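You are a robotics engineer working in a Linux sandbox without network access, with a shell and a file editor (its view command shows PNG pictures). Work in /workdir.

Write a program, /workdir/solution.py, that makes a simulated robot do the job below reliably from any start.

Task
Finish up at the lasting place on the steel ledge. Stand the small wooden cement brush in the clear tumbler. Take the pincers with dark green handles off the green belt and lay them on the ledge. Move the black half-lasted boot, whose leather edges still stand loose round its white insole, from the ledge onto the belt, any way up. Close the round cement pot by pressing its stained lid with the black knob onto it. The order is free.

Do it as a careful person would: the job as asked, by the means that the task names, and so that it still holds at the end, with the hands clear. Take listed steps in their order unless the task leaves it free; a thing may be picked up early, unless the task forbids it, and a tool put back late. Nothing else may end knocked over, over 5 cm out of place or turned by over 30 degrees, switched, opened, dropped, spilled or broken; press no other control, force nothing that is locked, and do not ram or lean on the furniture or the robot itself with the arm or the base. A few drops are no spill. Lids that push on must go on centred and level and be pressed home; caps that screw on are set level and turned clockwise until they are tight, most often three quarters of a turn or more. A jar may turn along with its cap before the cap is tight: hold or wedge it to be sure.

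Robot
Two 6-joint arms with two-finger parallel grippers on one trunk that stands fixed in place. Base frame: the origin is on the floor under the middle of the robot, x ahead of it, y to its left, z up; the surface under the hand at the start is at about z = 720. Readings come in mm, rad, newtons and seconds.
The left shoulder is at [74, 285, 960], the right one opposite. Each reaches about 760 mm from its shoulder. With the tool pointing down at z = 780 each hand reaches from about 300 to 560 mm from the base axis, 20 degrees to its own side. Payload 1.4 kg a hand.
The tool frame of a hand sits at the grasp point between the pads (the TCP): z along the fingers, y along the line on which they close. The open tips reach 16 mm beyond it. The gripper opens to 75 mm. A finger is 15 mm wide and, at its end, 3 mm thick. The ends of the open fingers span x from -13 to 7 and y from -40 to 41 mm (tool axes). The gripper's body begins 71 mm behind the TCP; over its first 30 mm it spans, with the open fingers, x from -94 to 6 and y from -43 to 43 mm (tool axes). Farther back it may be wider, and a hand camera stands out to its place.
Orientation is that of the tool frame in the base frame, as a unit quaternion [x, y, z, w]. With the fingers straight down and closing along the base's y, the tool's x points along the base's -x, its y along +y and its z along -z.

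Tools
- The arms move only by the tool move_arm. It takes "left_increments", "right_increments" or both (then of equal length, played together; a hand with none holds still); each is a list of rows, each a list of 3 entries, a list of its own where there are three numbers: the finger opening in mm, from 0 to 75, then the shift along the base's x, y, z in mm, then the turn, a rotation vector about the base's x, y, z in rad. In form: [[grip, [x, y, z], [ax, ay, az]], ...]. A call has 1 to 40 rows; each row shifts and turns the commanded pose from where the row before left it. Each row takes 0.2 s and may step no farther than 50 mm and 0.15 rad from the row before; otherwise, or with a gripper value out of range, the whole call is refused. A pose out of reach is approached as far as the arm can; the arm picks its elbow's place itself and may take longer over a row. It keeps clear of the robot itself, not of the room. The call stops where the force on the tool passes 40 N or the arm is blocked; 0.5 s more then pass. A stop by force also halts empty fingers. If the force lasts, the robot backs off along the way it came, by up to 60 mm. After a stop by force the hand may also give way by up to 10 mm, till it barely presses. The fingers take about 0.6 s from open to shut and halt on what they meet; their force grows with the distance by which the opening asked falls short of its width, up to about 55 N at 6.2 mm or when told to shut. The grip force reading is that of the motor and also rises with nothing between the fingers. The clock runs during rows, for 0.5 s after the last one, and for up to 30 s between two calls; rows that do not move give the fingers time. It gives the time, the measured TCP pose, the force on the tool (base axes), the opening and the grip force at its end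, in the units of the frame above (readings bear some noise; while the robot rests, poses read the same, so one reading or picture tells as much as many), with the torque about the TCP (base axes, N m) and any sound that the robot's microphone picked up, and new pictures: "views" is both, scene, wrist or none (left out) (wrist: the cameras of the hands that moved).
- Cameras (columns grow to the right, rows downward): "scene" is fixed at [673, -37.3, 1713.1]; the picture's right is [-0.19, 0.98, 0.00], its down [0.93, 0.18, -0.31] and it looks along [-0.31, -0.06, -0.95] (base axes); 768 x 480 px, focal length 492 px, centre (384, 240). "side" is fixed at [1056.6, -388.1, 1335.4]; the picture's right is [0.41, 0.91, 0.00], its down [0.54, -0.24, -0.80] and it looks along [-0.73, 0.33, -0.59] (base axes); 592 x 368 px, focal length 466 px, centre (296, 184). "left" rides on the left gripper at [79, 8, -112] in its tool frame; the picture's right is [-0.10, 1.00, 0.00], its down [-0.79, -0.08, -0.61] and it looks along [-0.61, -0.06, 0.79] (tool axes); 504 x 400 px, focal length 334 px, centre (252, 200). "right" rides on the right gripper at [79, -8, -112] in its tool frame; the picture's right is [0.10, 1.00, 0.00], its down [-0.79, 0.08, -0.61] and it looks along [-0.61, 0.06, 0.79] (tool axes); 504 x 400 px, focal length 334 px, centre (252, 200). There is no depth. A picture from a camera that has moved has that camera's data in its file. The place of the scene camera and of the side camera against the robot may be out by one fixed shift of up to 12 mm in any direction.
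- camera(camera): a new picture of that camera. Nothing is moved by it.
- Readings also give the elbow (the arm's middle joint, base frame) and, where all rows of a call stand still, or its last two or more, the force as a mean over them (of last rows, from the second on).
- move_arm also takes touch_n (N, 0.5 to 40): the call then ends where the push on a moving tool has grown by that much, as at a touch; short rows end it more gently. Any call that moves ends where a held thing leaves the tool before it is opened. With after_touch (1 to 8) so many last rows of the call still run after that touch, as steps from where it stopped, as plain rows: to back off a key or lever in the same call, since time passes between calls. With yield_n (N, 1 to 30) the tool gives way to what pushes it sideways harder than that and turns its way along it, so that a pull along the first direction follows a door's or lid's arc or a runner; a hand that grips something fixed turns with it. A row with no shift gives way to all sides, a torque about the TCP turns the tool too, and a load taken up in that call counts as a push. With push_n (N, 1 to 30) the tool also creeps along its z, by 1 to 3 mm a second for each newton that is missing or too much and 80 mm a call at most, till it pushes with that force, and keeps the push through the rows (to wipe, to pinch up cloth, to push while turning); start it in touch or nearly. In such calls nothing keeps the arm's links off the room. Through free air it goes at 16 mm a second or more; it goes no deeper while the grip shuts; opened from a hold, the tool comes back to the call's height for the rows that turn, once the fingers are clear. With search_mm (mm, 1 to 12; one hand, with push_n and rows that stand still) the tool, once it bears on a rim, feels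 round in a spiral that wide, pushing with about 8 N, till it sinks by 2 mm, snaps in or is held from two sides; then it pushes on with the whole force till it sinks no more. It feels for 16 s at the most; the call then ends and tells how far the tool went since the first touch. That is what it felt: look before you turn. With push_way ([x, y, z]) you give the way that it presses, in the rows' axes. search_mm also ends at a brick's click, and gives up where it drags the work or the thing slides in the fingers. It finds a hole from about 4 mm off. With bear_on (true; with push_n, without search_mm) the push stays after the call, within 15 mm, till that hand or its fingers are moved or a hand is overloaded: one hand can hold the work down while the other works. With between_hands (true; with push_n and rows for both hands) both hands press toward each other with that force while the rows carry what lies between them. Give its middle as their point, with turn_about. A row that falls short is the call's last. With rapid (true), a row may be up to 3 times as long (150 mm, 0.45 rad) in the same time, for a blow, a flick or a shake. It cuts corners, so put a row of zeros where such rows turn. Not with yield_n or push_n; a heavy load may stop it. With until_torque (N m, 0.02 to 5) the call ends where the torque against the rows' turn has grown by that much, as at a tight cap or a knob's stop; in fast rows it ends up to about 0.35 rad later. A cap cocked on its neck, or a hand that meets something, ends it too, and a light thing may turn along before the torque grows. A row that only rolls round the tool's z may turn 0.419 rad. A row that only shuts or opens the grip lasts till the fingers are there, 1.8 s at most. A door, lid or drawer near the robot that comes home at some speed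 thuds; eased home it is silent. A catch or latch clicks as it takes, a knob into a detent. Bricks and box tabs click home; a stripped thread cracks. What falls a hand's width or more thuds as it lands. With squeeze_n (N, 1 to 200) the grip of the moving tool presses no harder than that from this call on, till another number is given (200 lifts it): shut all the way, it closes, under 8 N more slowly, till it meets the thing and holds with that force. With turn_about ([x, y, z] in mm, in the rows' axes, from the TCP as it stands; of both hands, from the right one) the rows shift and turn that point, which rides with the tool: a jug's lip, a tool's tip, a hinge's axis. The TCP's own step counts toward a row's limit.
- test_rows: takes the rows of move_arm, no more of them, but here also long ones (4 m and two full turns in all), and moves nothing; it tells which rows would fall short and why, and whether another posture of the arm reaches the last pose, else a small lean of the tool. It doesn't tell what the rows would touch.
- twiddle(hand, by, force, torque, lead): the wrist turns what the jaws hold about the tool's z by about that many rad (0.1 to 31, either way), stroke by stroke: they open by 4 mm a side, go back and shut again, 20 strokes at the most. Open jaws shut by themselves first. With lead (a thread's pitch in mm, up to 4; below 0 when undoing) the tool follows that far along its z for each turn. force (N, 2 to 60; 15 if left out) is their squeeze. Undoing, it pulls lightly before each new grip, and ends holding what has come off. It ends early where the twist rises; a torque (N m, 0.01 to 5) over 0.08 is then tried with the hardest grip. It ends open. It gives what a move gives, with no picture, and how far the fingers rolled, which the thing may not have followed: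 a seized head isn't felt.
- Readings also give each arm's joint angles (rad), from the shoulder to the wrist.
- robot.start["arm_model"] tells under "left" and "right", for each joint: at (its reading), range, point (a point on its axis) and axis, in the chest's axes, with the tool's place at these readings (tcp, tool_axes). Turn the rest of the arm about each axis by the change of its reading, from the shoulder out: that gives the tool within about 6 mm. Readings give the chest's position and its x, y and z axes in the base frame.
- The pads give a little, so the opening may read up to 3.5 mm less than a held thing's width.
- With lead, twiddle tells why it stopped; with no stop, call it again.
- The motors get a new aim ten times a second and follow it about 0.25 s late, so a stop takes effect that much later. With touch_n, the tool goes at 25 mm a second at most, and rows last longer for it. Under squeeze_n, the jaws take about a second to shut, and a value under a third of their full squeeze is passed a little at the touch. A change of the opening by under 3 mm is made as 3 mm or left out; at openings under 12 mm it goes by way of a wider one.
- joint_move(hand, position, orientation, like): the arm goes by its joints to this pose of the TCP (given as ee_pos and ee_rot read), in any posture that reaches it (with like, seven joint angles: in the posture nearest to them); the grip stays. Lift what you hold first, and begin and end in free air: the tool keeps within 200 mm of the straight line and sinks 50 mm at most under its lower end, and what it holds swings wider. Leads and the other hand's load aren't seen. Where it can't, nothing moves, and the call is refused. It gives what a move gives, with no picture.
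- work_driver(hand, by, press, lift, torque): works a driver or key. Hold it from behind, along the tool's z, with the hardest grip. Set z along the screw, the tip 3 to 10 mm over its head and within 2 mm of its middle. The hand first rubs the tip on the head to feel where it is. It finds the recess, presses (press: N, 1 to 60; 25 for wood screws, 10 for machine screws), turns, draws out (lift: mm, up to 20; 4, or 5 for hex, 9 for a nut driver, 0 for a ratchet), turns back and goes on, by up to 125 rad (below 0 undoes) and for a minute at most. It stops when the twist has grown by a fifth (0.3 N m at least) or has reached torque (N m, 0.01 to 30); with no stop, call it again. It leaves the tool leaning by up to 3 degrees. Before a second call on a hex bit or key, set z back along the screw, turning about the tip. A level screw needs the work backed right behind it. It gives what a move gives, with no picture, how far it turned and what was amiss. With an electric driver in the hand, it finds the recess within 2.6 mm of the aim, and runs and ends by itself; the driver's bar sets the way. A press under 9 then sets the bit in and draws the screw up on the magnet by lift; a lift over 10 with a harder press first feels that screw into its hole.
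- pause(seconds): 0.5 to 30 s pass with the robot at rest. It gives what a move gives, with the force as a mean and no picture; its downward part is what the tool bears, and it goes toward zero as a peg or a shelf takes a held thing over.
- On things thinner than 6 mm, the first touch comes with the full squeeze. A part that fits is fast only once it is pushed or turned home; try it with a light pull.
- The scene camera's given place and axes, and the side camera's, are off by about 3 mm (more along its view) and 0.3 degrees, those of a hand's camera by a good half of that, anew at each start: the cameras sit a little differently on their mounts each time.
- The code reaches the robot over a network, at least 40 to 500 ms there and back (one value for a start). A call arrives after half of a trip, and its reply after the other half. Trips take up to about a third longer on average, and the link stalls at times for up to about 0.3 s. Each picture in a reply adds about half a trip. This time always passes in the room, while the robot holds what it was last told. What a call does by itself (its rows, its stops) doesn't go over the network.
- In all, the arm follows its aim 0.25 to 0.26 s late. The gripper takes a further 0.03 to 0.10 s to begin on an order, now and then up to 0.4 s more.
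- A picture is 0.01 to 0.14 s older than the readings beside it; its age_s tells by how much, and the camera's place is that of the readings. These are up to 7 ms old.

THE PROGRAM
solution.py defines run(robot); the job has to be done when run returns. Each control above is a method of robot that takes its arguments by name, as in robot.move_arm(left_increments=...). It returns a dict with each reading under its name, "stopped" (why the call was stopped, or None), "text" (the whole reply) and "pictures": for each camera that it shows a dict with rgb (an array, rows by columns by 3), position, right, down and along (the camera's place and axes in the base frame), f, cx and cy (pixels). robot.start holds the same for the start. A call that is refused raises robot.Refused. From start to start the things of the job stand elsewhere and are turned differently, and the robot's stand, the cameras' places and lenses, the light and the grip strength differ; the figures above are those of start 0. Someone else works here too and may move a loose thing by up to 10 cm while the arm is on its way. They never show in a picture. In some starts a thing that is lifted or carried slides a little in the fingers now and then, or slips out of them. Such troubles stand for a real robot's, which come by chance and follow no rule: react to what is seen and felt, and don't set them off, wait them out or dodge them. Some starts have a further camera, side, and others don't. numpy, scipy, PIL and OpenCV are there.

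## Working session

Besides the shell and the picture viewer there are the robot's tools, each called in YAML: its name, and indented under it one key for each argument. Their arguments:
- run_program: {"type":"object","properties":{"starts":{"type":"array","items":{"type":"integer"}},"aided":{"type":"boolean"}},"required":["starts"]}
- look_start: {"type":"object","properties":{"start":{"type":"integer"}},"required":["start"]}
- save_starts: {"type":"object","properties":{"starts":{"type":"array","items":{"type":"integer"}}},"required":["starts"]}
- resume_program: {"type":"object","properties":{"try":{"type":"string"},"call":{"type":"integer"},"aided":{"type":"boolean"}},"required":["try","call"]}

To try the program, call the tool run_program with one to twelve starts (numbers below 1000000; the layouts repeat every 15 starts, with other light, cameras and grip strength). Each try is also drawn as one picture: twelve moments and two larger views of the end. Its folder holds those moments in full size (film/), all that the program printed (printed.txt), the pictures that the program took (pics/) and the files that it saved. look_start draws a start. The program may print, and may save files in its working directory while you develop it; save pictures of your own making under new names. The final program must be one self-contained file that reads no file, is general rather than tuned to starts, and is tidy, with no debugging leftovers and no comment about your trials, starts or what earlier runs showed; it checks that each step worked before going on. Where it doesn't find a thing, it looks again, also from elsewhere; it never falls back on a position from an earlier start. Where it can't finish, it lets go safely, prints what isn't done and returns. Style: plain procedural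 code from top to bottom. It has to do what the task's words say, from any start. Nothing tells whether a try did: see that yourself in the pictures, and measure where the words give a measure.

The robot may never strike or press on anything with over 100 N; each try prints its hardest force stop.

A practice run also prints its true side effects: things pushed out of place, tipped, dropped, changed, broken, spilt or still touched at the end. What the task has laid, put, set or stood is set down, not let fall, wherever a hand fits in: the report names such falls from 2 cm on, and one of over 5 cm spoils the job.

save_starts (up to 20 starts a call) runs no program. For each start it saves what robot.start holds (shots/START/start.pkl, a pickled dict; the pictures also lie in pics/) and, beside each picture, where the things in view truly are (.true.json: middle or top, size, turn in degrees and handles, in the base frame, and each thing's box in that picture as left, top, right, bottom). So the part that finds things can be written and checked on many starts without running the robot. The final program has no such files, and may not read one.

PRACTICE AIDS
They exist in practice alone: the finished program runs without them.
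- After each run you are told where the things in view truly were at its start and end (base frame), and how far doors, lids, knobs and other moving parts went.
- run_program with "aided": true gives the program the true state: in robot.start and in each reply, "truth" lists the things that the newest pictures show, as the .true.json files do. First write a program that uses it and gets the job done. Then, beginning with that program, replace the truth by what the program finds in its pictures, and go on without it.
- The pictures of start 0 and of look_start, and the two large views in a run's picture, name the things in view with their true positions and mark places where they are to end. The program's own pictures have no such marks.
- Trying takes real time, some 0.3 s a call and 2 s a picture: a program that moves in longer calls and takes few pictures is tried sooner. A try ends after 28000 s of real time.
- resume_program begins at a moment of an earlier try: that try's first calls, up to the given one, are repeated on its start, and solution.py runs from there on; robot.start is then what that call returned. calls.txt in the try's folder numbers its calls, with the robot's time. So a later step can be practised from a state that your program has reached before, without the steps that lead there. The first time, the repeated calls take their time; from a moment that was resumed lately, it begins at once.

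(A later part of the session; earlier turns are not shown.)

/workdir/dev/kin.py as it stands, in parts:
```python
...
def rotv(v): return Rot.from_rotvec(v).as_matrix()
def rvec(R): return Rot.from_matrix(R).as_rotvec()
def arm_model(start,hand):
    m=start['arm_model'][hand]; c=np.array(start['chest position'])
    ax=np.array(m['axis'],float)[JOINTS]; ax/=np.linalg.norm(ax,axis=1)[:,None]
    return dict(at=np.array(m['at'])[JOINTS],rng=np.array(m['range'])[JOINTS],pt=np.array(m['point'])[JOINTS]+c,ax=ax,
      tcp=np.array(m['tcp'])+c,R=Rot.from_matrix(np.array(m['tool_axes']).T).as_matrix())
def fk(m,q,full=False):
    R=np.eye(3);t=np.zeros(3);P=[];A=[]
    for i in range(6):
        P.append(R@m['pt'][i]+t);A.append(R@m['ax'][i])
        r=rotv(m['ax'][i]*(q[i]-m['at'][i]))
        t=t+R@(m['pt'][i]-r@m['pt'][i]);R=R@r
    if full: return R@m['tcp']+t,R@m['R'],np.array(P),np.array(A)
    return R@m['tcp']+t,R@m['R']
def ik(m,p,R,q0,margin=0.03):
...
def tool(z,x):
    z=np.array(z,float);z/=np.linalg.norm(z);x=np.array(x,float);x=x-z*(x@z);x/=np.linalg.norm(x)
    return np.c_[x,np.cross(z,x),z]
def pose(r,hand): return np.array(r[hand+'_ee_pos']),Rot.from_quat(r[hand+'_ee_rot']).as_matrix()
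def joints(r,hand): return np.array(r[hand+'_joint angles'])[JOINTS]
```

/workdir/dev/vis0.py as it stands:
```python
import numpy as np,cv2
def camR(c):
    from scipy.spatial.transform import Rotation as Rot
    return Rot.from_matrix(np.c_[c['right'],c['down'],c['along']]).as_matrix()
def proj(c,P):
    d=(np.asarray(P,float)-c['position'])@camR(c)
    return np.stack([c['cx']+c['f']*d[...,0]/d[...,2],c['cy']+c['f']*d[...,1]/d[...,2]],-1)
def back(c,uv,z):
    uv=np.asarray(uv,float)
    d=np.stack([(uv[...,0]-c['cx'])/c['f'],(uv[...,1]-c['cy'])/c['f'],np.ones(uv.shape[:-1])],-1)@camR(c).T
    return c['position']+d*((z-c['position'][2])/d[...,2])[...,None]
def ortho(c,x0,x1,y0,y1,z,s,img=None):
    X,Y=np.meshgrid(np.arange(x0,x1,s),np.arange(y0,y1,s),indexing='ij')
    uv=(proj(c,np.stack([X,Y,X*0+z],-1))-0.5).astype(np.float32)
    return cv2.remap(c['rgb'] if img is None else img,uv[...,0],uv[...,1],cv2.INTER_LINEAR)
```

View /tmp/m0.png

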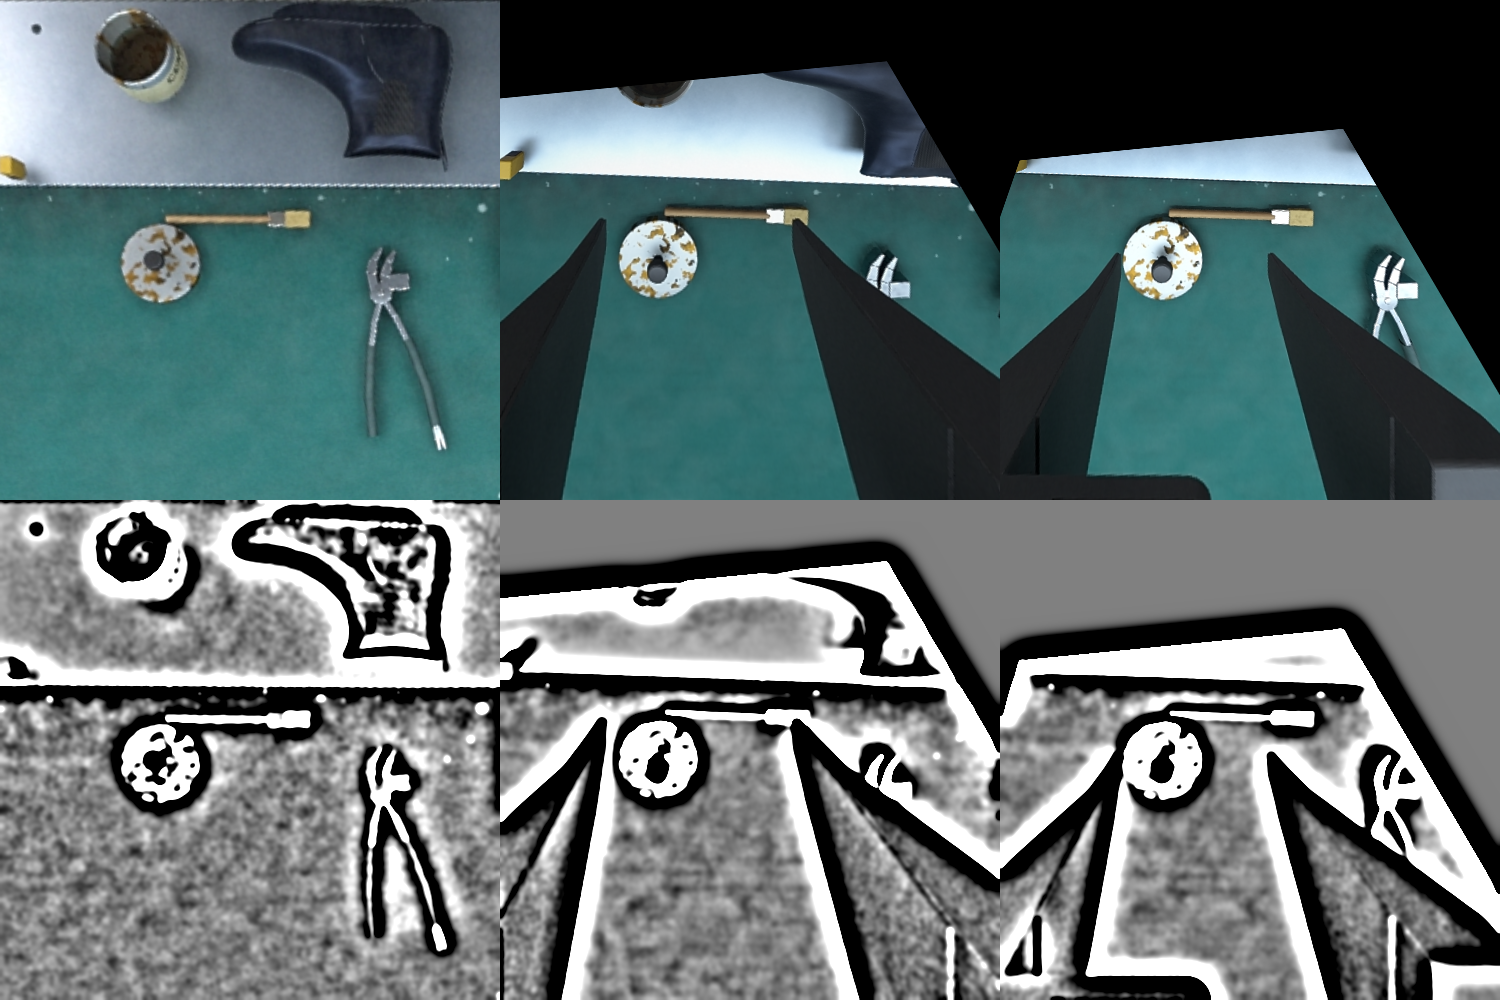

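```bash
cd /workdir/dev; cat > /tmp/a.py <<'E'
import sys;sys.path.insert(0,'/workdir/dev')
from kin import *
import pickle
np.set_printoptions(suppress=True,precision=2,linewidth=200)
L=pickle.load(open('/workdir/runs/002_start0/log.pkl','rb'))
S=L[0][2];h='right';m=arm_model(S,h)
p,R=pose(S,h);qp=joints(S,h)
for n,k,r in L[1:16]:
    if 'right_increments' not in k: continue
    for g,d,w in k['right_increments']: p=p+d;R=rotv(w)@R
    q=joints(r,h);pm,Rm=pose(r,h);pf,Rf=fk(m,q)
    qc,e=ik(m,p,R,q);qm,_=ik(m,pm,Rm,q)
    print(pf-pm,np.degrees(rvec(Rf@Rm.T)),'lag',np.degrees(qm-qc),'dq',np.degrees(q-qp).round(0));qp=q
c=L[5][2]['pictures']['right'];pm,Rm=pose(L[5][2],h)
print((c['position']-pm)@Rm,np.c_[c['right'],c['down'],c['along']].T@Rm)
for s in range(6):
    S=pickle.load(open(f'/workdir/shots/{s}/start.pkl','rb'));c=S['pictures']['right'];pm,Rm=pose(S,h)
    print((c['position']-pm)@Rm,(np.c_[c['right'],c['down'],c['along']].T@Rm).ravel())
E
python3 /tmp/a.py
```

```text
[ 0.53  0.02 -0.04] [0.04 0.08 0.1 ] lag [ 0.08 -0.69  0.83 -0.52  0.14  0.29] dq [-70.   8.  -8.  -1.   0. -24.]
[0.53 0.12 0.06] [-0.   -0.03  0.1 ] lag [ 0.1  -0.59  0.74 -0.45  0.21  0.31] dq [0. 0. 0. 0. 0. 0.]
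[0.53 0.12 0.06] [-0.   -0.03  0.1 ] lag [ 0.1  -0.59  0.74 -0.45  0.21  0.31] dq [0. 0. 0. 0. 0. 0.]
[0.09 0.05 0.34] [ 0.02 -0.01 -0.06] lag [-0.08 -0.54  0.61 -0.37 -0.2   0.04] dq [45. -3.  4. -1. -0. -1.]
[ 0.28  0.07 -0.03] [-0.09  0.04 -0.  ] lag [-0.26 -0.57  0.69  0.07 -0.31 -0.26] dq [  3.  22. -12.  -9.   0.   3.]
[0.3  0.12 0.27] [ 0.02  0.04 -0.  ] lag [-0.15 -0.68  0.65 -0.16 -0.27 -0.26] dq [  1.  17. -18.   0.  -0.   1.]
[-0.07  0.02  0.1 ] [-0.06 -0.07 -0.  ] lag [-0.15 -0.36 -0.71  0.54 -0.33 -0.26] dq [ 0.  3.  5. -9.  0.  0.]
[ 0.07 -0.2   0.33] [ 0.02 -0.03 -0.01] lag [-0.1   1.07  0.02  0.12 -0.25 -0.22] dq [ 0. -2. -5.  9.  0.  0.]
[-0.41  0.26  0.03] [0.07 0.06 0.02] lag [-0.29  1.05 -0.68  0.35 -0.14  0.31] dq [ 15. -18.  31. -13.   0. -75.]
[-0.02 -0.2   0.51] [-0.02  0.03 -0.06] lag [ 0.25 -0.2  -0.07 -0.07 -0.01 -0.32] dq [ -6.   8. -15.   6.   0.  83.]
[ 0.24 -0.08  0.19] [ 0.01 -0.02  0.01] lag [ 0.09  1.04 -0.63  0.32  0.02 -0.35] dq [-7. -7. 14. -5.  0. 83.]
[ 0.29 -0.26  0.39] [-0.02 -0.09 -0.  ] lag [-0.26 -0.05 -0.31  0.25 -0.12  0.43] dq [  6.   8. -14.   6.  -0. -83.]
[0.24 0.33 0.45] [-0.08 -0.02 -0.03] lag [-0.13 -0.56  0.28  0.44 -0.02  0.29] dq [ 15.   3.  -9. -16.  -1.  -2.]
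[ 0.28 -0.28  0.34] [-0.05 -0.05  0.08] lag [-0.08 -0.43 -0.19  0.57  0.51  0.1 ] dq [  0.   9.  -8. -12.  -0.   0.]
[  79.     -7.63 -113.79] [[ 0.1   1.   -0.  ]
 [-0.79  0.08 -0.61]
 [-0.61  0.06  0.79]]
[  79.4    -8.02 -113.55] [ 0.1   1.   -0.   -0.79  0.08 -0.61 -0.61  0.06  0.79]
[  79.28   -8.25 -113.77] [ 0.1   1.   -0.   -0.79  0.08 -0.61 -0.61  0.06  0.79]
[  79.06   -7.8  -113.69] [ 0.1   1.   -0.   -0.79  0.07 -0.61 -0.61  0.06  0.79]
[  78.83   -7.85 -113.48] [ 0.1   1.   -0.   -0.79  0.08 -0.61 -0.61  0.06  0.79]
[  79.16   -7.75 -113.93] [ 0.1   1.    0.   -0.79  0.08 -0.61 -0.61  0.06  0.79]
[  79.25   -7.49 -113.81] [ 0.1   1.    0.   -0.79  0.08 -0.61 -0.61  0.06  0.79]
```

```bash
cd /workdir/dev; cat > base.py <<'E'
import pickle
np.set_printoptions(suppress=True,precision=2,linewidth=200)
D=tool([0,0,-1],[-1,0,0])
class Rig:
    def __init__(s,robot):
        s.robot=robot;s.r=robot.start;s.log=[('start',{},robot.start)]
        S=robot.start if 'arm_model' in robot.start else pickle.load(open('/workdir/shots/0/start.pkl','rb'))
        s.m={h:arm_model(S,h) for h in('left','right')}
        s.cmd={h:pose(s.r,h) for h in('left','right')};s.g={h:75 for h in s.m}
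    def call(s,n,**k):
        r=getattr(s.robot,n)(**k);s.log.append((n,k,r))
        if 'time' in r:s.r=r
        return r
    def go(s,h,p,R,views='none',g=None,step=40,quiet=False,**kw):
        if g is not None:s.g[h]=g
        p=np.array(p,float);p0,R0=s.cmd[h];w=rvec(R@R0.T)
        n=int(max(1,np.ceil(np.linalg.norm(p-p0)/step),np.ceil(np.linalg.norm(w)/(0.003*step))))
        q=joints(s.r,h)
        for i in range(1,n+1):
            q,e=ik(s.m[h],p0+(p-p0)*i/n,rotv(w*i/n)@R0,q)
            if e>1: print('UNREACH',h,p,i,n,e,q);return None
        k=int(np.ceil(n/40));n=int(np.ceil(n/k))
        for j in range(k):
            rows=[[s.g[h],list((p-p0)/n/k),list(w/n/k)]]*n
            r=s.call('move_arm',**{h+'_increments':rows},views=views if j==k-1 else 'none',**kw)
            if r['stopped']:break
        pm,Rm=pose(r,h)
        s.cmd[h]=(pm,Rm) if r['stopped'] else (p,R)
        if not quiet or r['stopped']:print(len(s.log)-1,h,p,'err',(pm-p).round(1),np.degrees(rvec(Rm@R.T)).round(1),r['stopped'],'F',r[h+'_contact_force'],'T',r[h+'_ft_torque'],'w',r[h+'_width'],r[h+'_grip_force'],r.get('sound',''))
        return r
    def save(s): pickle.dump(s.log,open('log.pkl','wb'))
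def ori(yaw,tilt=0,side=0,roll=0): return rotv([0,0,yaw])@rotv([0,-tilt,0])@rotv([side,0,0])@rotv([0,0,roll])@D
def truth(r,name):
    return next((t for t in r['truth'] if t['name']==name),None)
E
cat > exp2.py <<'E'
def run(robot):
    g=Rig(robot);rng=np.random.default_rng(int(abs(robot.start['left_ee_pos'][1])*10))
    g.go('left',[250,330,980],D,quiet=True)
    g.go('right',[200,-560,980],ori(-.8),'scene',quiet=True)
    g.call('camera',camera='scene');g.call('camera',camera='scene')
    for h,N in(('right',22),('left',6)):
      n=0
      while n<N:
        sg=-1 if h=='right' else 1
        p=np.array([rng.uniform(330,560),rng.uniform(-480,-120) if h=='right' else rng.uniform(-100,50),rng.uniform(860,950)])
        yaw=np.arctan2(p[1]-300*sg,p[0]-60)
        R=ori(yaw,rng.uniform(-.35,.3),rng.uniform(-.4,.4),rng.uniform(-1.2,1.2)*(rng.random()<.6))
        cam=p+R@[79,0,-112];a=R@[-.45,0,.89];t=cam+a*(716-cam[2])/a[2]
        if not(500<t[0]<750 and -500<t[1]<-100):continue
        if ik(g.m[h],p,R,joints(g.r,h),.1)[1]>1:continue
        if g.go(h,p,R,'wrist',quiet=True,step=48):n+=1
      if h=='right':g.go('right',[300,-450,960],ori(-.4),quiet=True);g.go('right',[200,-560,980],ori(-.8),quiet=True);g.go('left',[330,50,950],ori(-.7),quiet=True)
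    g.save()
E
cat kin.py base.py exp2.py > ../solution.py
```

```text
(no output)
```

run_program:
  starts: [0,1,2,3]
  aided: true

```text
start 0: the program ran to its end; ended at 62 s after 35 calls; force stops 0; side effects: none; picture: runs/003_start0/film.png
truly, at the start (base frame, mm): cement brush middle [457.0, -310.0, 720.0], turned 0.0 degrees; tea glass top [245.0, 147.0, 732.0], turned -98.0 degrees; lasting pincers middle [604.0, -134.0, 724.0], turned -177.0 degrees; steel ledge top [307.0, 350.0, 720.0], turned 0.0 degrees; half-lasted boot middle [330.0, -181.0, 755.0], turned -89.0 degrees; cement pot middle [279.0, -411.0, 751.0], turned -172.0 degrees; outer ball margin of the first open boot middle [247.0, -203.0, 799.0], turned to 72.0 degrees (shut 0.0, open 125.0); outer heel margin of the first open boot middle [246.0, -130.0, 790.0], turned to 72.0 degrees (shut 0.0, open 125.0); tumbler middle [245.0, 147.0, 766.0], turned -98.0 degrees; inner heel margin of the first open boot middle [241.0, -135.0, 730.0], turned to 72.0 degrees (shut 0.0, open 125.0); lasted boot middle [516.0, 116.0, 749.0], turned 84.0 degrees; cement pot lid middle [510.0, -400.0, 733.0], turned 0.0 degrees; green pincer handle middle [609.0, -109.0, 724.0], turned to 12.9 degrees (shut 0.0, open 32.0)
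truly, at the end (base frame, mm): cement brush middle [457.0, -310.0, 720.0], turned 0.0 degrees; tea glass top [245.0, 147.0, 732.0], turned -98.0 degrees; lasting pincers middle [604.0, -134.0, 724.0], turned -177.0 degrees; steel ledge top [307.0, 350.0, 720.0], turned 0.0 degrees; half-lasted boot middle [330.0, -181.0, 755.0], turned -89.0 degrees; cement pot middle [279.0, -411.0, 751.0], turned -172.0 degrees; lasted boot middle [516.0, 116.0, 749.0], turned 84.0 degrees; outer heel margin of the first open boot middle [246.0, -130.0, 790.0], turned to 72.0 degrees (shut 0.0, open 125.0); tumbler middle [245.0, 147.0, 766.0], turned -98.0 degrees; green pincer handle middle [609.0, -109.0, 724.0], turned to 12.9 degrees (shut 0.0, open 32.0); outer ball margin of the first open boot middle [247.0, -203.0, 799.0], turned to 72.0 degrees (shut 0.0, open 125.0); lasted boot middle [640.0, 192.0, 749.0], turned 102.0 degrees; cement pot lid middle [510.0, -400.0, 733.0], turned 0.0 degrees; start button middle [551.0, -717.0, 788.0], slid to -0.0 (shut 0.0, open 4.0)
truly, parts that move: outer ball margin of the first open boot turns from 0 (shut) to 125 (open) degrees: 72 at the start, 72 to 72 on the way, 72 at the end; outer heel margin of the first open boot turns from 0 (shut) to 125 (open) degrees: 72 at the start, 72 to 72 on the way, 72 at the end; inner heel margin of the first open boot turns from 0 (shut) to 125 (open) degrees: 72 at the start, 72 to 72 on the way, 72 at the end; green pincer handle turns from 0 (shut) to 32 (open) degrees: 12.9 at the start, 12.9 to 12.9 on the way, 12.9 at the end; start button slides from 0 (shut) to 4 (open) mm: -0 at the start, -0 to -0 on the way, -0 at the end; belt direction switch turns from -40 (shut) to 40 (open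) degrees: -40 at the start, -40 to -40 on the way, -40 at the end; stop button slides from 0 (shut) to 4 (open) mm: -0 at the start, -0 to -0 on the way, -0 at the end
UNREACH right [ 479.96 -379.    913.13] 3 13 2.836209094487271 [-0.18  1.03  0.64  1.51  1.41  0.14]

start 1: the program ran to its end; ended at 66 s after 35 calls; force stops 0; side effects: none; picture: runs/003_start1/film.png
truly, at the start (base frame, mm): cement brush middle [457.0, -310.0, 720.0], turned 0.0 degrees; lasting pincers middle [583.0, -114.0, 724.0], turned -22.0 degrees; steel ledge top [307.0, 350.0, 720.0], turned 0.0 degrees; half-lasted boot middle [330.0, -181.0, 755.0], turned -89.0 degrees; cement pot middle [360.0, -407.0, 751.0], turned 108.0 degrees; outer ball margin of the first open boot middle [247.0, -203.0, 799.0], turned to 72.0 degrees (shut 0.0, open 125.0); tumbler middle [232.0, 25.0, 766.0], turned 0.0 degrees; outer heel margin of the first open boot middle [246.0, -130.0, 790.0], turned to 72.0 degrees (shut 0.0, open 125.0); inner ball margin of the first open boot middle [241.0, -209.0, 731.0], turned to 72.0 degrees (shut 0.0, open 125.0); inner heel margin of the first open boot middle [241.0, -135.0, 730.0], turned to 72.0 degrees (shut 0.0, open 125.0); cement pot lid middle [510.0, -400.0, 733.0], turned 0.0 degrees; lasted boot middle [516.0, 116.0, 749.0], turned 84.0 degrees; green pincer handle middle [567.0, -135.0, 724.0], turned to 12.9 degrees (shut 0.0, open 32.0)
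truly, at the end (base frame, mm): cement brush middle [457.0, -310.0, 720.0], turned 0.0 degrees; tea glass top [232.0, 25.0, 732.0], turned 0.0 degrees; lasting pincers middle [583.0, -114.0, 724.0], turned -22.0 degrees; steel ledge top [307.0, 350.0, 720.0], turned 0.0 degrees; half-lasted boot middle [330.0, -181.0, 755.0], turned -89.0 degrees; cement pot middle [360.0, -407.0, 751.0], turned 108.0 degrees; lasted boot middle [516.0, 116.0, 749.0], turned 84.0 degrees; green pincer handle middle [567.0, -135.0, 724.0], turned to 12.9 degrees (shut 0.0, open 32.0); outer heel margin of the first open boot middle [246.0, -130.0, 790.0], turned to 72.0 degrees (shut 0.0, open 125.0); tumbler middle [232.0, 25.0, 766.0], turned 0.0 degrees; outer ball margin of the first open boot middle [247.0, -203.0, 799.0], turned to 72.0 degrees (shut 0.0, open 125.0); lasted boot middle [640.0, 192.0, 749.0], turned 102.0 degrees; cement pot lid middle [510.0, -400.0, 733.0], turned 0.0 degrees; start button middle [551.0, -717.0, 788.0], slid to -0.0 (shut 0.0, open 4.0)
truly, parts that move: outer ball margin of the first open boot turns from 0 (shut) to 125 (open) degrees: 72 at the start, 72 to 72 on the way, 72 at the end; outer heel margin of the first open boot turns from 0 (shut) to 125 (open) degrees: 72 at the start, 72 to 72 on the way, 72 at the end; inner ball margin of the first open boot turns from 0 (shut) to 125 (open) degrees: 72 at the start, 72 to 72 on the way, 72 at the end; inner heel margin of the first open boot turns from 0 (shut) to 125 (open) degrees: 72 at the start, 72 to 72 on the way, 72 at the end; green pincer handle turns from 0 (shut) to 32 (open) degrees: 12.9 at the start, 12.9 to 12.9 on the way, 12.9 at the end; belt direction switch turns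 from -40 (shut) to 40 (open) degrees: -40 at the start, -40 to -40 on the way, -40 at the end; start button slides from 0 (shut) to 4 (open) mm: -0 at the start, -0 to -0 on the way, -0 at the end; stop button slides from 0 (shut) to 4 (open) mm: -0 at the start, -0 to -0 on the way, -0 at the end

start 2: the program ran to its end; ended at 64 s after 35 calls; force stops 0; side effects: none; picture: runs/003_start2/film.png
truly, at the start (base frame, mm): cement brush middle [457.0, -310.0, 720.0], turned 0.0 degrees; tea glass top [351.0, 8.0, 732.0], turned -12.0 degrees; lasting pincers middle [691.0, -161.0, 724.0], turned -145.0 degrees; steel ledge top [307.0, 350.0, 720.0], turned 0.0 degrees; half-lasted boot middle [330.0, -181.0, 755.0], turned -89.0 degrees; green belt top [690.0, 150.0, 716.0], turned 0.0 degrees; cement pot middle [292.0, -403.0, 751.0], turned -164.0 degrees; outer ball margin of the first open boot middle [247.0, -203.0, 799.0], turned to 72.0 degrees (shut 0.0, open 125.0); outer heel margin of the first open boot middle [246.0, -130.0, 790.0], turned to 72.0 degrees (shut 0.0, open 125.0); inner ball margin of the first open boot middle [241.0, -209.0, 731.0], turned to 72.0 degrees (shut 0.0, open 125.0); tumbler middle [351.0, 8.0, 766.0], turned -12.0 degrees; inner heel margin of the first open boot middle [241.0, -135.0, 730.0], turned to 72.0 degrees (shut 0.0, open 125.0); cement pot lid middle [510.0, -400.0, 733.0], turned 0.0 degrees; lasted boot middle [516.0, 116.0, 749.0], turned 84.0 degrees
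truly, at the end (base frame, mm): cement brush middle [457.0, -310.0, 720.0], turned 0.0 degrees; tea glass top [351.0, 8.0, 732.0], turned -12.0 degrees; lasting pincers middle [691.0, -161.0, 724.0], turned -145.0 degrees; steel ledge top [307.0, 350.0, 720.0], turned 0.0 degrees; half-lasted boot middle [330.0, -181.0, 755.0], turned -89.0 degrees; green belt top [690.0, 150.0, 716.0], turned 0.0 degrees; cement pot middle [292.0, -403.0, 751.0], turned -164.0 degrees; tumbler middle [351.0, 8.0, 766.0], turned -12.0 degrees; lasted boot middle [516.0, 116.0, 749.0], turned 84.0 degrees; outer heel margin of the first open boot middle [246.0, -130.0, 790.0], turned to 72.0 degrees (shut 0.0, open 125.0); outer ball margin of the first open boot middle [247.0, -203.0, 799.0], turned to 72.0 degrees (shut 0.0, open 125.0); lasted boot middle [640.0, 192.0, 749.0], turned 102.0 degrees; green pincer handle middle [682.0, -137.0, 724.0], turned to 12.9 degrees (shut 0.0, open 32.0); cement pot lid middle [510.0, -400.0, 733.0], turned 0.0 degrees; start button middle [551.0, -717.0, 788.0], slid to -0.0 (shut 0.0, open 4.0)
truly, parts that move: outer ball margin of the first open boot turns from 0 (shut) to 125 (open) degrees: 72 at the start, 72 to 72 on the way, 72 at the end; outer heel margin of the first open boot turns from 0 (shut) to 125 (open) degrees: 72 at the start, 72 to 72 on the way, 72 at the end; inner ball margin of the first open boot turns from 0 (shut) to 125 (open) degrees: 72 at the start, 72 to 72 on the way, 72 at the end; inner heel margin of the first open boot turns from 0 (shut) to 125 (open) degrees: 72 at the start, 72 to 72 on the way, 72 at the end; start button slides from 0 (shut) to 4 (open) mm: -0 at the start, -0 to -0 on the way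, -0 at the end; green pincer handle turns from 0 (shut) to 32 (open) degrees: 12.9 at the start, 12.9 to 12.9 on the way, 12.9 at the end; belt direction switch turns from -40 (shut) to 40 (open) degrees: -40 at the start, -40 to -40 on the way, -40 at the end; stop button slides from 0 (shut) to 4 (open) mm: -0 at the start, -0 to -0 on the way, -0 at the end

start 3: the program ran to its end; ended at 67 s after 35 calls; force stops 0; side effects: none; picture: runs/003_start3/film.png
truly, at the start (base frame, mm): cement brush middle [457.0, -310.0, 720.0], turned 0.0 degrees; tea glass top [233.0, 29.0, 732.0], turned 1.0 degrees; lasting pincers middle [600.0, -210.0, 724.0], turned 110.0 degrees; steel ledge top [307.0, 350.0, 720.0], turned 0.0 degrees; half-lasted boot middle [330.0, -181.0, 755.0], turned -89.0 degrees; cement pot middle [330.0, -379.0, 751.0], turned -102.0 degrees; outer ball margin of the first open boot middle [247.0, -203.0, 799.0], turned to 72.0 degrees (shut 0.0, open 125.0); tumbler middle [233.0, 29.0, 766.0], turned 1.0 degrees; outer heel margin of the first open boot middle [246.0, -130.0, 790.0], turned to 72.0 degrees (shut 0.0, open 125.0); inner ball margin of the first open boot middle [241.0, -209.0, 731.0], turned to 72.0 degrees (shut 0.0, open 125.0); inner heel margin of the first open boot middle [241.0, -135.0, 730.0], turned to 72.0 degrees (shut 0.0, open 125.0); cement pot lid middle [510.0, -400.0, 733.0], turned 0.0 degrees; lasted boot middle [516.0, 116.0, 749.0], turned 84.0 degrees; green pincer handle middle [626.0, -208.0, 724.0], turned to 12.9 degrees (shut 0.0, open 32.0)
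truly, at the end (base frame, mm): cement brush middle [457.0, -310.0, 720.0], turned 0.0 degrees; tea glass top [233.0, 29.0, 732.0], turned 1.0 degrees; lasting pincers middle [600.0, -210.0, 724.0], turned 110.0 degrees; steel ledge top [307.0, 350.0, 720.0], turned 0.0 degrees; half-lasted boot middle [330.0, -181.0, 755.0], turned -89.0 degrees; cement pot middle [330.0, -379.0, 751.0], turned -102.0 degrees; lasted boot middle [516.0, 116.0, 749.0], turned 84.0 degrees; outer heel margin of the first open boot middle [246.0, -130.0, 790.0], turned to 72.0 degrees (shut 0.0, open 125.0); outer ball margin of the first open boot middle [247.0, -203.0, 799.0], turned to 72.0 degrees (shut 0.0, open 125.0); green pincer handle middle [626.0, -208.0, 724.0], turned to 12.9 degrees (shut 0.0, open 32.0); tumbler middle [233.0, 29.0, 766.0], turned 1.0 degrees; lasted boot middle [640.0, 192.0, 749.0], turned 102.0 degrees; cement pot lid middle [510.0, -400.0, 733.0], turned 0.0 degrees; start button middle [551.0, -717.0, 788.0], slid to -0.0 (shut 0.0, open 4.0)
truly, parts that move: outer ball margin of the first open boot turns from 0 (shut) to 125 (open) degrees: 72 at the start, 72 to 72 on the way, 72 at the end; outer heel margin of the first open boot turns from 0 (shut) to 125 (open) degrees: 72 at the start, 72 to 72 on the way, 72 at the end; inner ball margin of the first open boot turns from 0 (shut) to 125 (open) degrees: 72 at the start, 72 to 72 on the way, 72 at the end; inner heel margin of the first open boot turns from 0 (shut) to 125 (open) degrees: 72 at the start, 72 to 72 on the way, 72 at the end; green pincer handle turns from 0 (shut) to 32 (open) degrees: 12.9 at the start, 12.9 to 12.9 on the way, 12.9 at the end; start button slides from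 0 (shut) to 4 (open) mm: -0 at the start, -0 to -0 on the way, -0 at the end; belt direction switch turns from -40 (shut) to 40 (open) degrees: -40 at the start, -40 to -40 on the way, -40 at the end; stop button slides from 0 (shut) to 4 (open) mm: -0 at the start, -0 to -0 on the way, -0 at the end
```

```bash
cd /workdir/dev; cat > reg.py <<'E'
from kin import *
from vis0 import *
GX0,GY0,GS,GN=380.,-720.,2.,(300,500)
GRID=np.stack(np.meshgrid(GX0+GS*np.arange(GN[0]),GY0+GS*np.arange(GN[1]),[716.],indexing='ij'),-1)[:,:,0]
def blur(a,s): return cv2.GaussianBlur(a.astype(np.float32),(0,0),s)
def beltmask(rgb):
    f=blur(rgb,1.0)+4
    a=np.log(f[...,1]/f[...,0]);b=np.log(f[...,1]/f[...,2])
    c=(a>.35)&(b>-.2)&(b<.4)&(f[...,1]>45)
    a0=np.median(a[c]);b0=np.median(b[c]);g0=np.median(f[...,1][c])
    m=(a>.55*a0)&(abs(b-b0)<.15)&(f[...,1]>.55*g0)
    # small specks count as belt
    n,l,st,_=cv2.connectedComponentsWithStats((~m).astype(np.uint8))
    m|=(st[:,4]<40)[l]
    return m
def sample(img,uv): 
    uv=(uv-.5).astype(np.float32);return cv2.remap(img,uv[...,0],uv[...,1],cv2.INTER_LINEAR,borderValue=0)
def texture(c):
    if 'mask' not in c:
        c['mask']=beltmask(c['rgb']).astype(np.float32)
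        c['lum']=np.log(blur(c['rgb'].astype(np.float32)@np.float32([.25,.45,.3]),.8 if c['rgb'].shape[1]==504 else .3)+3)
    uv=proj(c,GRID)
    w=(sample(c['mask'],uv)>.99).astype(np.uint8)
    w=cv2.erode(w,np.ones((7,7),np.uint8)).astype(np.float32)
    g=sample(c['lum'],uv)
    lo=blur(g*w,6)/(blur(w,6)+1e-4);d=(g-lo)*w
    d=d-w*blur(d,6)/(blur(w,6)+1e-4)
    d=blur(d,1.0)/(blur(w,1.0)+1e-4)
    return np.tanh(d/.04)*w,w
def moved(c,x):
    c=dict(c);R=rotv(x[3:])@camR(c);c['position']=c['position']+x[:3];c['right'],c['down'],c['along']=R.T;return c
def coarse(c,T,W):
    t,w=texture(c);best=(-1,)
    ij=np.argwhere(w>0);ctr=ij.mean(0);lo=ij.min(0);hi=ij.max(0)+1;k=25
    Tp=np.pad(T*W,k)[lo[0]:hi[0]+2*k,lo[1]:hi[1]+2*k].astype(np.float32)
    for a in np.arange(-7,7.1,1):
      for s in(.96,.98,1,1.02,1.04):
        M=cv2.getRotationMatrix2D((ctr[1],ctr[0]),a,s)
        tt=cv2.warpAffine(t,M,t.shape[::-1])[lo[0]:hi[0],lo[1]:hi[1]]
        r=cv2.matchTemplate(Tp,tt,cv2.TM_CCORR_NORMED);i=np.unravel_index(r.argmax(),r.shape)
        if r[i]>best[0]:best=(r[i],a,s,np.array(i)-k)
    sc,a,s,d=best
    p0=np.r_[GX0+GS*ctr[0],GY0+GS*ctr[1],716];Rz=rotv([0,0,np.radians(a)])
    pos=p0+np.r_[d*GS,0]+s*Rz@(c['position']-p0)
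    return moved(c,np.r_[pos-c['position'],0,0,np.radians(a)]),sc
def refine(c,T,W,it=8):
    gi,gj=np.gradient(T)
    for _ in range(it):
        t,w=texture(c);m=(cv2.erode((w*W).astype(np.uint8),np.ones((3,3),np.uint8))>0)
        ti,tj=np.gradient(t)
        P=GRID[m];ray=P-c['position']
        J=[];J2=[]
        for k in range(6):
            e=np.eye(3)[k%3];v=np.broadcast_to(e,ray.shape) if k<3 else np.cross(e,ray)
            v=v-ray*(v[:,2]/ray[:,2])[:,None]
            J.append((gi[m]*v[:,0]+gj[m]*v[:,1])/GS);J2.append((ti[m]*v[:,0]+tj[m]*v[:,1])/GS)
        J=np.array(J).T;J2=np.array(J2).T
        a=t[m].std()/T[m].std();r=t[m]/a-T[m];J2/=a
        wt=1/(1+(r/(2*r.std()))**2);Jm=(J+J2)/2
        H=(Jm*wt[:,None]).T@Jm
        x=np.linalg.solve(H,(Jm*wt[:,None]).T@r)
        c=moved(c,x*1.3)
    return c,np.corrcoef(t[m],T[m])[0,1],m.sum()
E
cat > /tmp/a.py <<'E'
import sys;sys.path.insert(0,'/workdir/dev')
from reg import *
import pickle
np.set_printoptions(suppress=True,precision=1,linewidth=200)
from PIL import Image
L=pickle.load(open('/workdir/runs/003_start1/log.pkl','rb'))
scs=[r['pictures']['scene'] for n,k,r in L[1:] if 'scene' in r['pictures']]
sc=dict(scs[0]);sc['rgb']=np.mean([s['rgb'] for s in scs],0).astype(np.float32)
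T,W=texture(sc);ims=[T]
for n,k,r in L[1:15]:
  for h in('left','right'):
    if h in r['pictures']:
        c=dict(r['pictures'][h]);c1,s=coarse(c,T,W);c2,cc,n=refine(c1,T,W,15);c3,_,_=refine(c2,T,W,10)
        p,R=pose(r,h);dR=camR(c3)@camR(c).T
        print(h,'%.2f %.2f %d'%(s,cc,n),'tcp err',c3['position']+dR@(p-c['position'])-p,'rot',np.degrees(rvec(dR)),'tool',np.degrees(rvec(dR))@R,c3['position']-c2['position'])
        ims.append(texture(c3)[0])
Image.fromarray(np.clip(128+200*np.vstack([np.hstack(ims[:3]),np.hstack(ims[3:6])]),0,255).astype(np.uint8)).save('/tmp/m0.png')
E
time python3 /tmp/a.py
```

```text
right 0.40 0.65 42500 tcp err [-0.6 -2.6 -0.4] rot [-0.6 -0.6 -2.3] tool [ 1.5 -0.5  2. ] [ 0.  0. -0.]
right 0.46 0.69 36587 tcp err [ 0.3 -2.5 -1.3] rot [ 0.1 -0.7 -2. ] tool [ 0.4 -1.1  1.7] [ 0. -0. -0.]
right 0.35 0.67 35999 tcp err [ 0.3 -0.  -1.1] rot [ 0.6 -1.5 -2.2] tool [ 0.3 -1.   2.5] [-0. -0. -0.]
right 0.28 0.65 26198 tcp err [-0.1  0.6 -1.5] rot [-0.3 -1.9 -2.1] tool [ 0.8 -1.4  2.3] [0. 0. 0.]
right 0.25 0.71 15034 tcp err [ 0.6  0.7 -0.2] rot [ 0.5 -1.9 -1.9] tool [-0.4 -0.9  2.6] [ 0.  0. -0.]
right 0.40 0.64 30937 tcp err [-0.6  0.4  0.8] rot [-0.1 -0.9 -2.1] tool [ 1.3 -0.2  1.8] [-0.  0.  0.]
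right 0.45 0.71 26544 tcp err [-1.4  3.2 -2.6] rot [ 0.5 -2.2 -2. ] tool [ 1.2 -0.6  2.6] [0. 0. 0.]
right 0.23 0.67 24685 tcp err [ 0.4  0.5 -2. ] rot [ 0.1 -1.9 -2. ] tool [ 0.  -1.2  2.5] [-0. -0. -0.]
right 0.37 0.60 44013 tcp err [-0.4 -2.8 -0.1] rot [-0.2 -0.4 -2.1] tool [ 0.5 -1.2  1.8] [-0.  0.  0.]
right 0.46 0.71 39295 tcp err [ 0.8 -0.6 -0.9] rot [-0.1 -1.  -2. ] tool [ 0.3 -1.2  1.8] [0. 0. 0.]
real	0m7.057s
user	0m7.489s
sys	0m0.371s
```

View /tmp/m0.png

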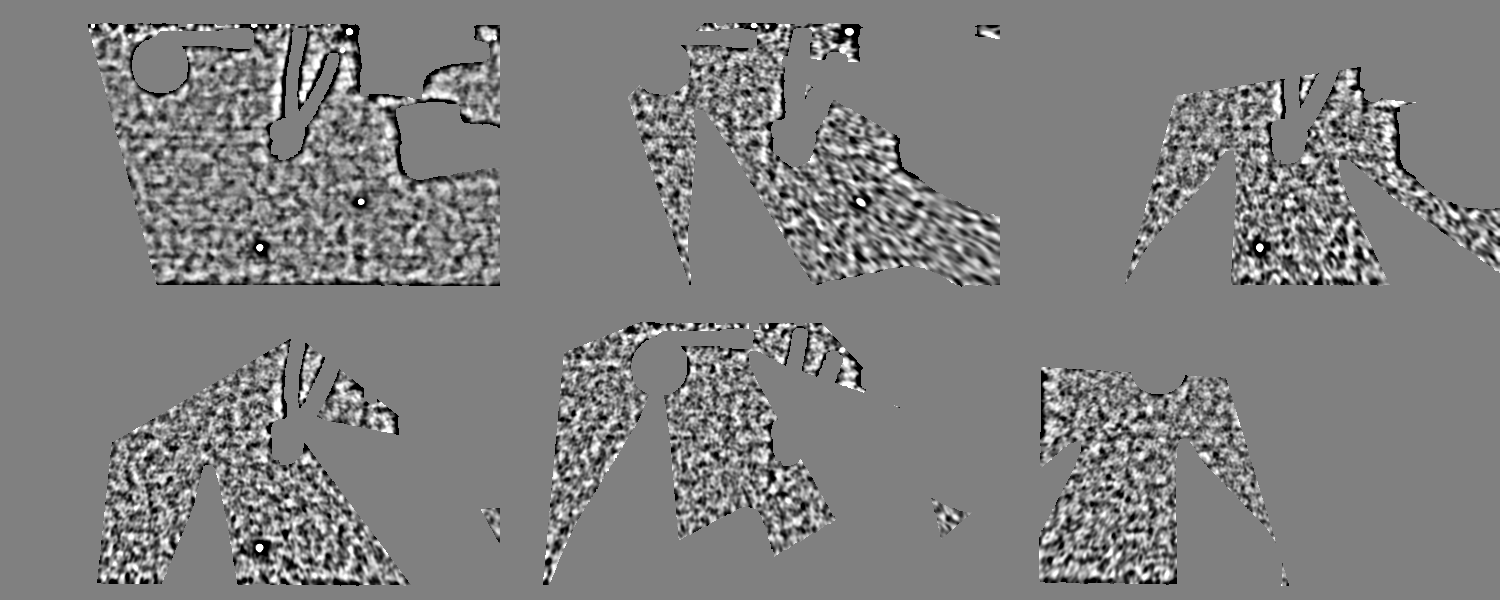

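```bash
cd /workdir/dev; cat > /tmp/a.py <<'E'
import sys;sys.path.insert(0,'/workdir/dev')
from reg import *
import pickle
out={}
for s in range(4):
  L=pickle.load(open(f'/workdir/runs/003_start{s}/log.pkl','rb'))
  scs=[r['pictures']['scene'] for n,k,r in L[1:] if 'scene' in r['pictures']]
  sc=dict(scs[0]);sc['rgb']=np.mean([s['rgb'] for s in scs],0).astype(np.float32)
  T,W=texture(sc);o=[];prev=L[0][2]
  for n,k,r in L[1:]:
    for h in('left','right'):
      if h in r['pictures']:
        c=dict(r['pictures'][h]);c1,sco=coarse(c,T,W);c3,cc,n=refine(c1,T,W,15)
        p,R=pose(r,h);dR=camR(c3)@camR(c).T
        o.append(dict(h=h,cc=cc,n=n,p=p,R=R,q=joints(r,h),dq=joints(r,h)-joints(prev,h),dp=c3['position']+dR@(p-c['position'])-p,dr=rvec(dR)))
    if 'time' in r:prev=r
  out[s]=(o,{h:arm_model(L[0][2],h) for h in('left','right')})
pickle.dump(out,open('/tmp/cal.pkl','wb'))
E
python3 /tmp/a.py
cat > /tmp/b.py <<'E'
import sys;sys.path.insert(0,'/workdir/dev')
from kin import *
import pickle
np.set_printoptions(suppress=True,precision=1,linewidth=200)
out=pickle.load(open('/tmp/cal.pkl','rb'))
def sk(v): return np.array([[0,-v[2],v[1]],[v[2],0,-v[0]],[-v[1],v[0],0]])
for s,(o,ms) in out.items():
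  print('start',s,'cc',np.array([x['cc'] for x in o])*10)
  for h in('left','right'):
    oo=[x for x in o if x['h']==h and x['cc']>.35]
    print(h,'dp mean',np.mean([x['dp'] for x in oo],0),np.std([x['dp'] for x in oo],0),'dr',np.degrees(np.mean([x['dr'] for x in oo],0)),np.degrees(np.std([x['dr'] for x in oo],0)))
  for name in('tool','joint','joint+tool','joint+tool+back','joint+tool+grav'):
    A=[];b=[];pri=[]
    for x in oo:
        p,R,P,ax=fk(ms['right'],x['q'],True)
        Jq=np.c_[np.cross(ax,p-P),ax*200].T*np.pi/180
        cols=[np.r_[np.eye(3),np.zeros((3,3))]];pri=[10]*3
        if 'joint' in name: cols.append(Jq);pri+=[3]*6
        if 'tool' in name: cols+=[np.r_[np.zeros((3,3)),R*200*np.pi/180],np.r_[R,np.zeros((3,3))]];pri+=[3]*3+[2]*3
        if 'back' in name: cols.append(Jq*np.sign(x['dq']));pri+=[.5]*6
        if 'grav' in name:
            cols.append(Jq[:,1:4]*(np.cross(p-R[:,2]*100-P[1:4],[0,0,-1])*ax[1:4]).sum(1)/400);pri+=[2]*3
        A.append(np.hstack(cols));b.append(np.r_[x['dp'],x['dr']*200])
    A=np.vstack(A);b=np.concatenate(b)
    x=np.linalg.solve(A.T@A+np.diag(.6**2/np.array(pri)**2),A.T@b);res=(b-A@x).reshape(-1,6).std(0)
    print('  ',name,'res',res[:3],np.degrees(res[3:]/200).round(2).tolist(),'x',x)
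E
python3 /tmp/b.py
```

```text
start 0 cc [7.3 8.3 8.  7.6 7.9 7.8 7.9 8.3 7.7 7.2 7.4 7.  7.9 6.9 8.1 7.6 8.  7.9 7.6 7.4 8.5 8.2 2.5 2.9 7.5 3.9 3.  3.4]
left dp mean [ 8.7 11.8 -4.3] [0.7 6.7 3.9] dr [ 2.  -0.8  0.6] [1.  0.6 0.2]
right dp mean [ 7.8 -4.6  0.7] [1.1 1.3 0.7] dr [ 0.1 -0.2  2.2] [0.3 0.7 0.2]
   tool res [0.7 1.1 0.8] [0.22, 0.24, 0.19] x [ 7.5 -2.9 -1.8 -0.5 -0.1 -2.2 -1.  -1.9 -2.5]
   joint res [0.6 1.1 0.7] [0.2, 0.1, 0.18] x [ 7.1 -0.9  1.3 -0.5  0.   0.1 -0.3 -0.7 -2.7]
   joint+tool res [0.5 0.9 0.7] [0.2, 0.11, 0.18] x [ 8.1 -0.7 -0.9 -0.5 -0.2  0.5 -0.5 -0.8 -2.3  0.1 -0.  -0.4 -0.7 -1.1 -2.9]
   joint+tool+back res [0.5 0.8 0.6] [0.2, 0.08, 0.14] x [ 7.4 -0.9 -0.8 -0.5 -0.   0.2 -0.3 -0.8 -2.3  0.2 -0.1 -0.4 -1.  -1.1 -2.4 -0.  -0.  -0.  -0.1 -0.1 -0.1]
   joint+tool+grav res [0.5 0.9 0.7] [0.2, 0.1, 0.18] x [ 8.3 -0.7 -1.8 -0.5 -0.3  1.  -0.3 -0.8 -2.3  0.1 -0.  -0.5 -0.6 -1.  -3.   0.1 -1.   1.3]
start 1 cc [6.5 6.9 6.7 6.5 7.1 6.4 7.1 6.7 6.  7.1 6.8 6.7 6.8 6.8 6.7 7.  6.9 5.6 6.1 6.4 6.9 6.5 6.7 7.  6.7 6.5 6.9 7.1]
left dp mean [-0.2 -3.7 -0.3] [0.7 0.9 0.7] dr [ 1.4 -1.8 -1.3] [0.2 0.1 0.1]
right dp mean [ 0.  -0.5 -0.9] [0.6 1.7 1. ] dr [ 0.1 -1.3 -2.1] [0.4 0.6 0.1]
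   tool res [0.4 1.2 0.8] [0.56, 0.23, 0.28] x [-1.4 -1.3 -3.4  0.4 -1.   2.2 -2.2  0.4 -2.4]
   joint res [0.4 1.2 0.8] [0.24, 0.17, 0.14] x [-5.5  0.4  0.9 -0.2  0.2 -0.  -1.5  0.2  1.9]
   joint+tool res [0.2 1.  0.7] [0.23, 0.13, 0.12] x [-6.  -0.1 -1.  -0.2 -0.   0.1 -1.3 -0.   0.9  0.2  0.1  1.1 -1.2 -0.1 -0.4]
   joint+tool+back res [0.2 0.8 0.7] [0.2, 0.13, 0.13] x [-6.9 -0.1 -0.8 -0.2  0.1 -0.2 -1.2 -0.   0.8  0.2  0.1  1.2 -1.6 -0.2 -0.2 -0.1 -0.   0.  -0.  -0.1 -0.1]
   joint+tool+grav res [0.2 1.  0.7] [0.23, 0.12, 0.12] x [-5.5 -0.2 -2.7 -0.1 -0.6  0.3 -1.1 -0.   0.8  0.2  0.1  1.2 -1.3 -0.2 -0.6  0.4 -0.5  1.2]
start 2 cc [7.5 7.7 7.4 7.6 7.7 7.2 7.5 7.5 7.5 7.  6.9 7.9 7.5 7.8 7.2 7.5 7.6 7.5 7.5 7.5 7.7 7.8 2.8 1.7 1.4 2.6 4.5 2.8]
left dp mean [-7.4 37.7  5.3] [0. 0. 0.] dr [1.1 1.9 2.6] [0. 0. 0.]
right dp mean [-7.1  7.2 -0.2] [1.8 1.3 1.9] dr [-1.7  0.1  3.2] [0.3 0.5 0.2]
   tool res [0.8 1.  1.1] [0.36, 0.43, 0.25] x [-5.5 11.2 -3.1  1.1  0.1 -3.4  1.5 -4.4 -3.2]
   joint res [0.7 1.2 0.8] [0.24, 0.19, 0.18] x [-5.1  9.8  0.9  0.4 -0.4  0.9 -0.4  1.3 -3. ]
   joint+tool res [0.4 0.9 0.8] [0.23, 0.16, 0.16] x [-2.9  9.8 -4.6  0.6 -0.3  0.5  0.3  1.2 -2.7  0.1 -0.3 -0.2  0.9 -1.4 -4.2]
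   joint+tool+back res [0.4 0.7 0.7] [0.23, 0.16, 0.12] x [-4.3  9.9 -3.   0.6 -0.1  0.2  0.3  1.2 -2.7  0.1 -0.2 -0.1  0.7 -1.5 -3.1 -0.1  0.   0.1  0.  -0.  -0.1]
   joint+tool+grav res [0.3 0.9 0.7] [0.23, 0.15, 0.16] x [-2.8  9.9 -5.1  0.6 -0.5  0.7  0.5  1.2 -2.8  0.1 -0.3 -0.1  1.1 -1.5 -3.9  0.1 -0.6  2. ]
start 3 cc [6.6 3.1 6.4 2.8 6.4 2.4 2.8 2.9 2.8 4.2 3.3 2.7 2.3 6.8 3.4 6.6 6.4 5.5 2.8 6.2 2.1 3.1 5.3 7.7 4.  4.8 7.4 7.8]
left dp mean [  1.  -12.8   2.7] [3.  4.5 3.2] dr [-1.6 -2.4  1.1] [0.7 0.3 0.2]
right dp mean [11.3  1.9  2.6] [4.8 5.6 2.8] dr [-1.9 -4.5  3.1] [1.1 0.8 0.5]
   tool res [3.6 3.8 2.5] [1.67, 0.7, 1.15] x [ 10.3   5.1 -10.5   1.4  -4.4  -3.   -3.4  -5.4 -12.9]
   joint res [3.6 3.  1.8] [0.68, 0.45, 0.48] x [-11.6  13.9  26.7  -0.6   1.2   3.5  -9.7   0.9  -4.1]
   joint+tool res [2.9 3.1 1.8] [0.64, 0.48, 0.46] x [-10.4  13.4  22.8  -0.4   1.3   3.4  -9.5   0.4  -4.6   0.6  -0.2   0.7   0.1  -3.1  -4.3]
   joint+tool+back res [2.6 2.4 1.5] [0.63, 0.53, 0.42] x [-13.9  14.6  25.6  -0.5   1.8   2.9  -9.4   0.2  -5.3   0.7  -0.2   1.5  -1.4  -4.   -3.1  -0.2   0.1   0.2  -0.1   0.2   0.3]
   joint+tool+grav res [2.4 3.1 1.4] [0.65, 0.61, 0.45] x [-6.4 11.9 13.8 -0.4 -2.7  3.7 -9.   0.3 -4.3  0.7 -0.   0.5 -0.2 -2.8 -5.9  2.4  0.9  0.4]
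```

```bash
cd /workdir/dev; cat > /tmp/b.py <<'E'
import sys;sys.path.insert(0,'/workdir/dev')
from kin import *
import pickle
np.set_printoptions(suppress=True,precision=2,linewidth=200)
for s in range(4):
  L=pickle.load(open(f'/workdir/runs/003_start{s}/log.pkl','rb'))
  S=L[0][2];h='right';m=arm_model(S,h)
  p,R=pose(S,h);qp=joints(S,h);lag=[];tau=[];dq=[]
  for n,k,r in L[1:]:
    if 'right_increments' not in k: continue
    for g,d,w in k['right_increments']: p0,R0=p,R;p=p+d;R=rotv(w)@R
    q=joints(r,h);pm,Rm=pose(r,h);pf,Rf,P,A=fk(m,q,True)
    qc,e=ik(m,p,R,q);qm,_=ik(m,pm,Rm,q);qb,_=ik(m,p0,R0,q)
    lag.append(np.degrees(qm-qc));tau.append(np.cross(A,pf-P)@r[h+'_contact_force']/1000+A@r[h+'_ft_torque']);dq.append(np.degrees(qc-qb))
  lag=np.array(lag);tau=np.array(tau);dq=np.array(dq)
  print('start',s)
  for j in range(6):
    c=np.polyfit(tau[:,j],lag[:,j],1);pos=dq[:,j]>.3;neg=dq[:,j]<-.3
    print(j,'lag/tau',c,'res %.2f'%(lag[:,j]-np.polyval(c,tau[:,j])).std(),'pos %.2f+-%.2f neg %.2f+-%.2f'%(lag[pos,j].mean(),lag[pos,j].std(),lag[neg,j].mean(),lag[neg,j].std()))
E
python3 /tmp/b.py
```

```text
start 0
0 lag/tau [0.02 0.05] res 0.18 pos -0.07+-0.09 neg 0.19+-0.13
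1 lag/tau [-0.55 -0.09] res 0.42 pos -0.73+-0.33 neg 0.42+-0.11
2 lag/tau [0.13 0.47] res 0.37 pos 0.07+-0.27 neg 0.78+-0.33
3 lag/tau [-0.04 -0.28] res 0.29 pos -0.47+-0.24 neg -0.03+-0.17
4 lag/tau [0.79 0.05] res 0.34 pos -0.30+-0.14 neg 0.37+-0.17
5 lag/tau [1.1  0.12] res 0.27 pos -0.23+-0.15 neg 0.32+-0.18
start 1
0 lag/tau [-0.08 -0.12] res 0.24 pos -0.34+-0.11 neg 0.06+-0.15
1 lag/tau [-0.56  0.24] res 0.77 pos -0.72+-0.61 neg 0.79+-0.40
2 lag/tau [0.17 0.33] res 0.82 pos 0.06+-0.52 neg 0.84+-1.05
3 lag/tau [ 0.01 -0.39] res 0.46 pos -0.51+-0.48 neg -0.12+-0.22
4 lag/tau [ 1.89 -0.03] res 0.39 pos -0.51+-0.19 neg 0.31+-0.16
5 lag/tau [ 0.91 -0.14] res 0.32 pos -0.39+-0.16 neg 0.16+-0.22
start 2
0 lag/tau [0.08 0.09] res 0.21 pos -0.09+-0.15 neg 0.22+-0.16
1 lag/tau [-0.42  0.06] res 0.54 pos -0.63+-0.35 neg 0.64+-0.30
2 lag/tau [0.27 0.09] res 0.50 pos -0.25+-0.58 neg 0.83+-0.47
3 lag/tau [-0.18  0.04] res 0.33 pos -0.31+-0.36 neg 0.25+-0.35
4 lag/tau [0.67 0.11] res 0.28 pos -0.21+-0.14 neg 0.34+-0.11
5 lag/tau [1.14 0.01] res 0.25 pos -0.26+-0.18 neg 0.31+-0.16
start 3
0 lag/tau [0.09 0.1 ] res 0.23 pos -0.10+-0.16 neg 0.21+-0.17
1 lag/tau [-0.47  0.57] res 0.60 pos -0.13+-0.61 neg 1.01+-0.25
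2 lag/tau [ 0.19 -0.41] res 0.88 pos -0.54+-0.45 neg 0.10+-1.00
3 lag/tau [-0.01 -0.1 ] res 0.69 pos -0.28+-0.69 neg 0.27+-0.58
4 lag/tau [-0.1   0.14] res 0.36 pos -0.24+-0.10 neg 0.45+-0.23
5 lag/tau [0.78 0.19] res 0.35 pos -0.07+-0.25 neg 0.48+-0.18
```

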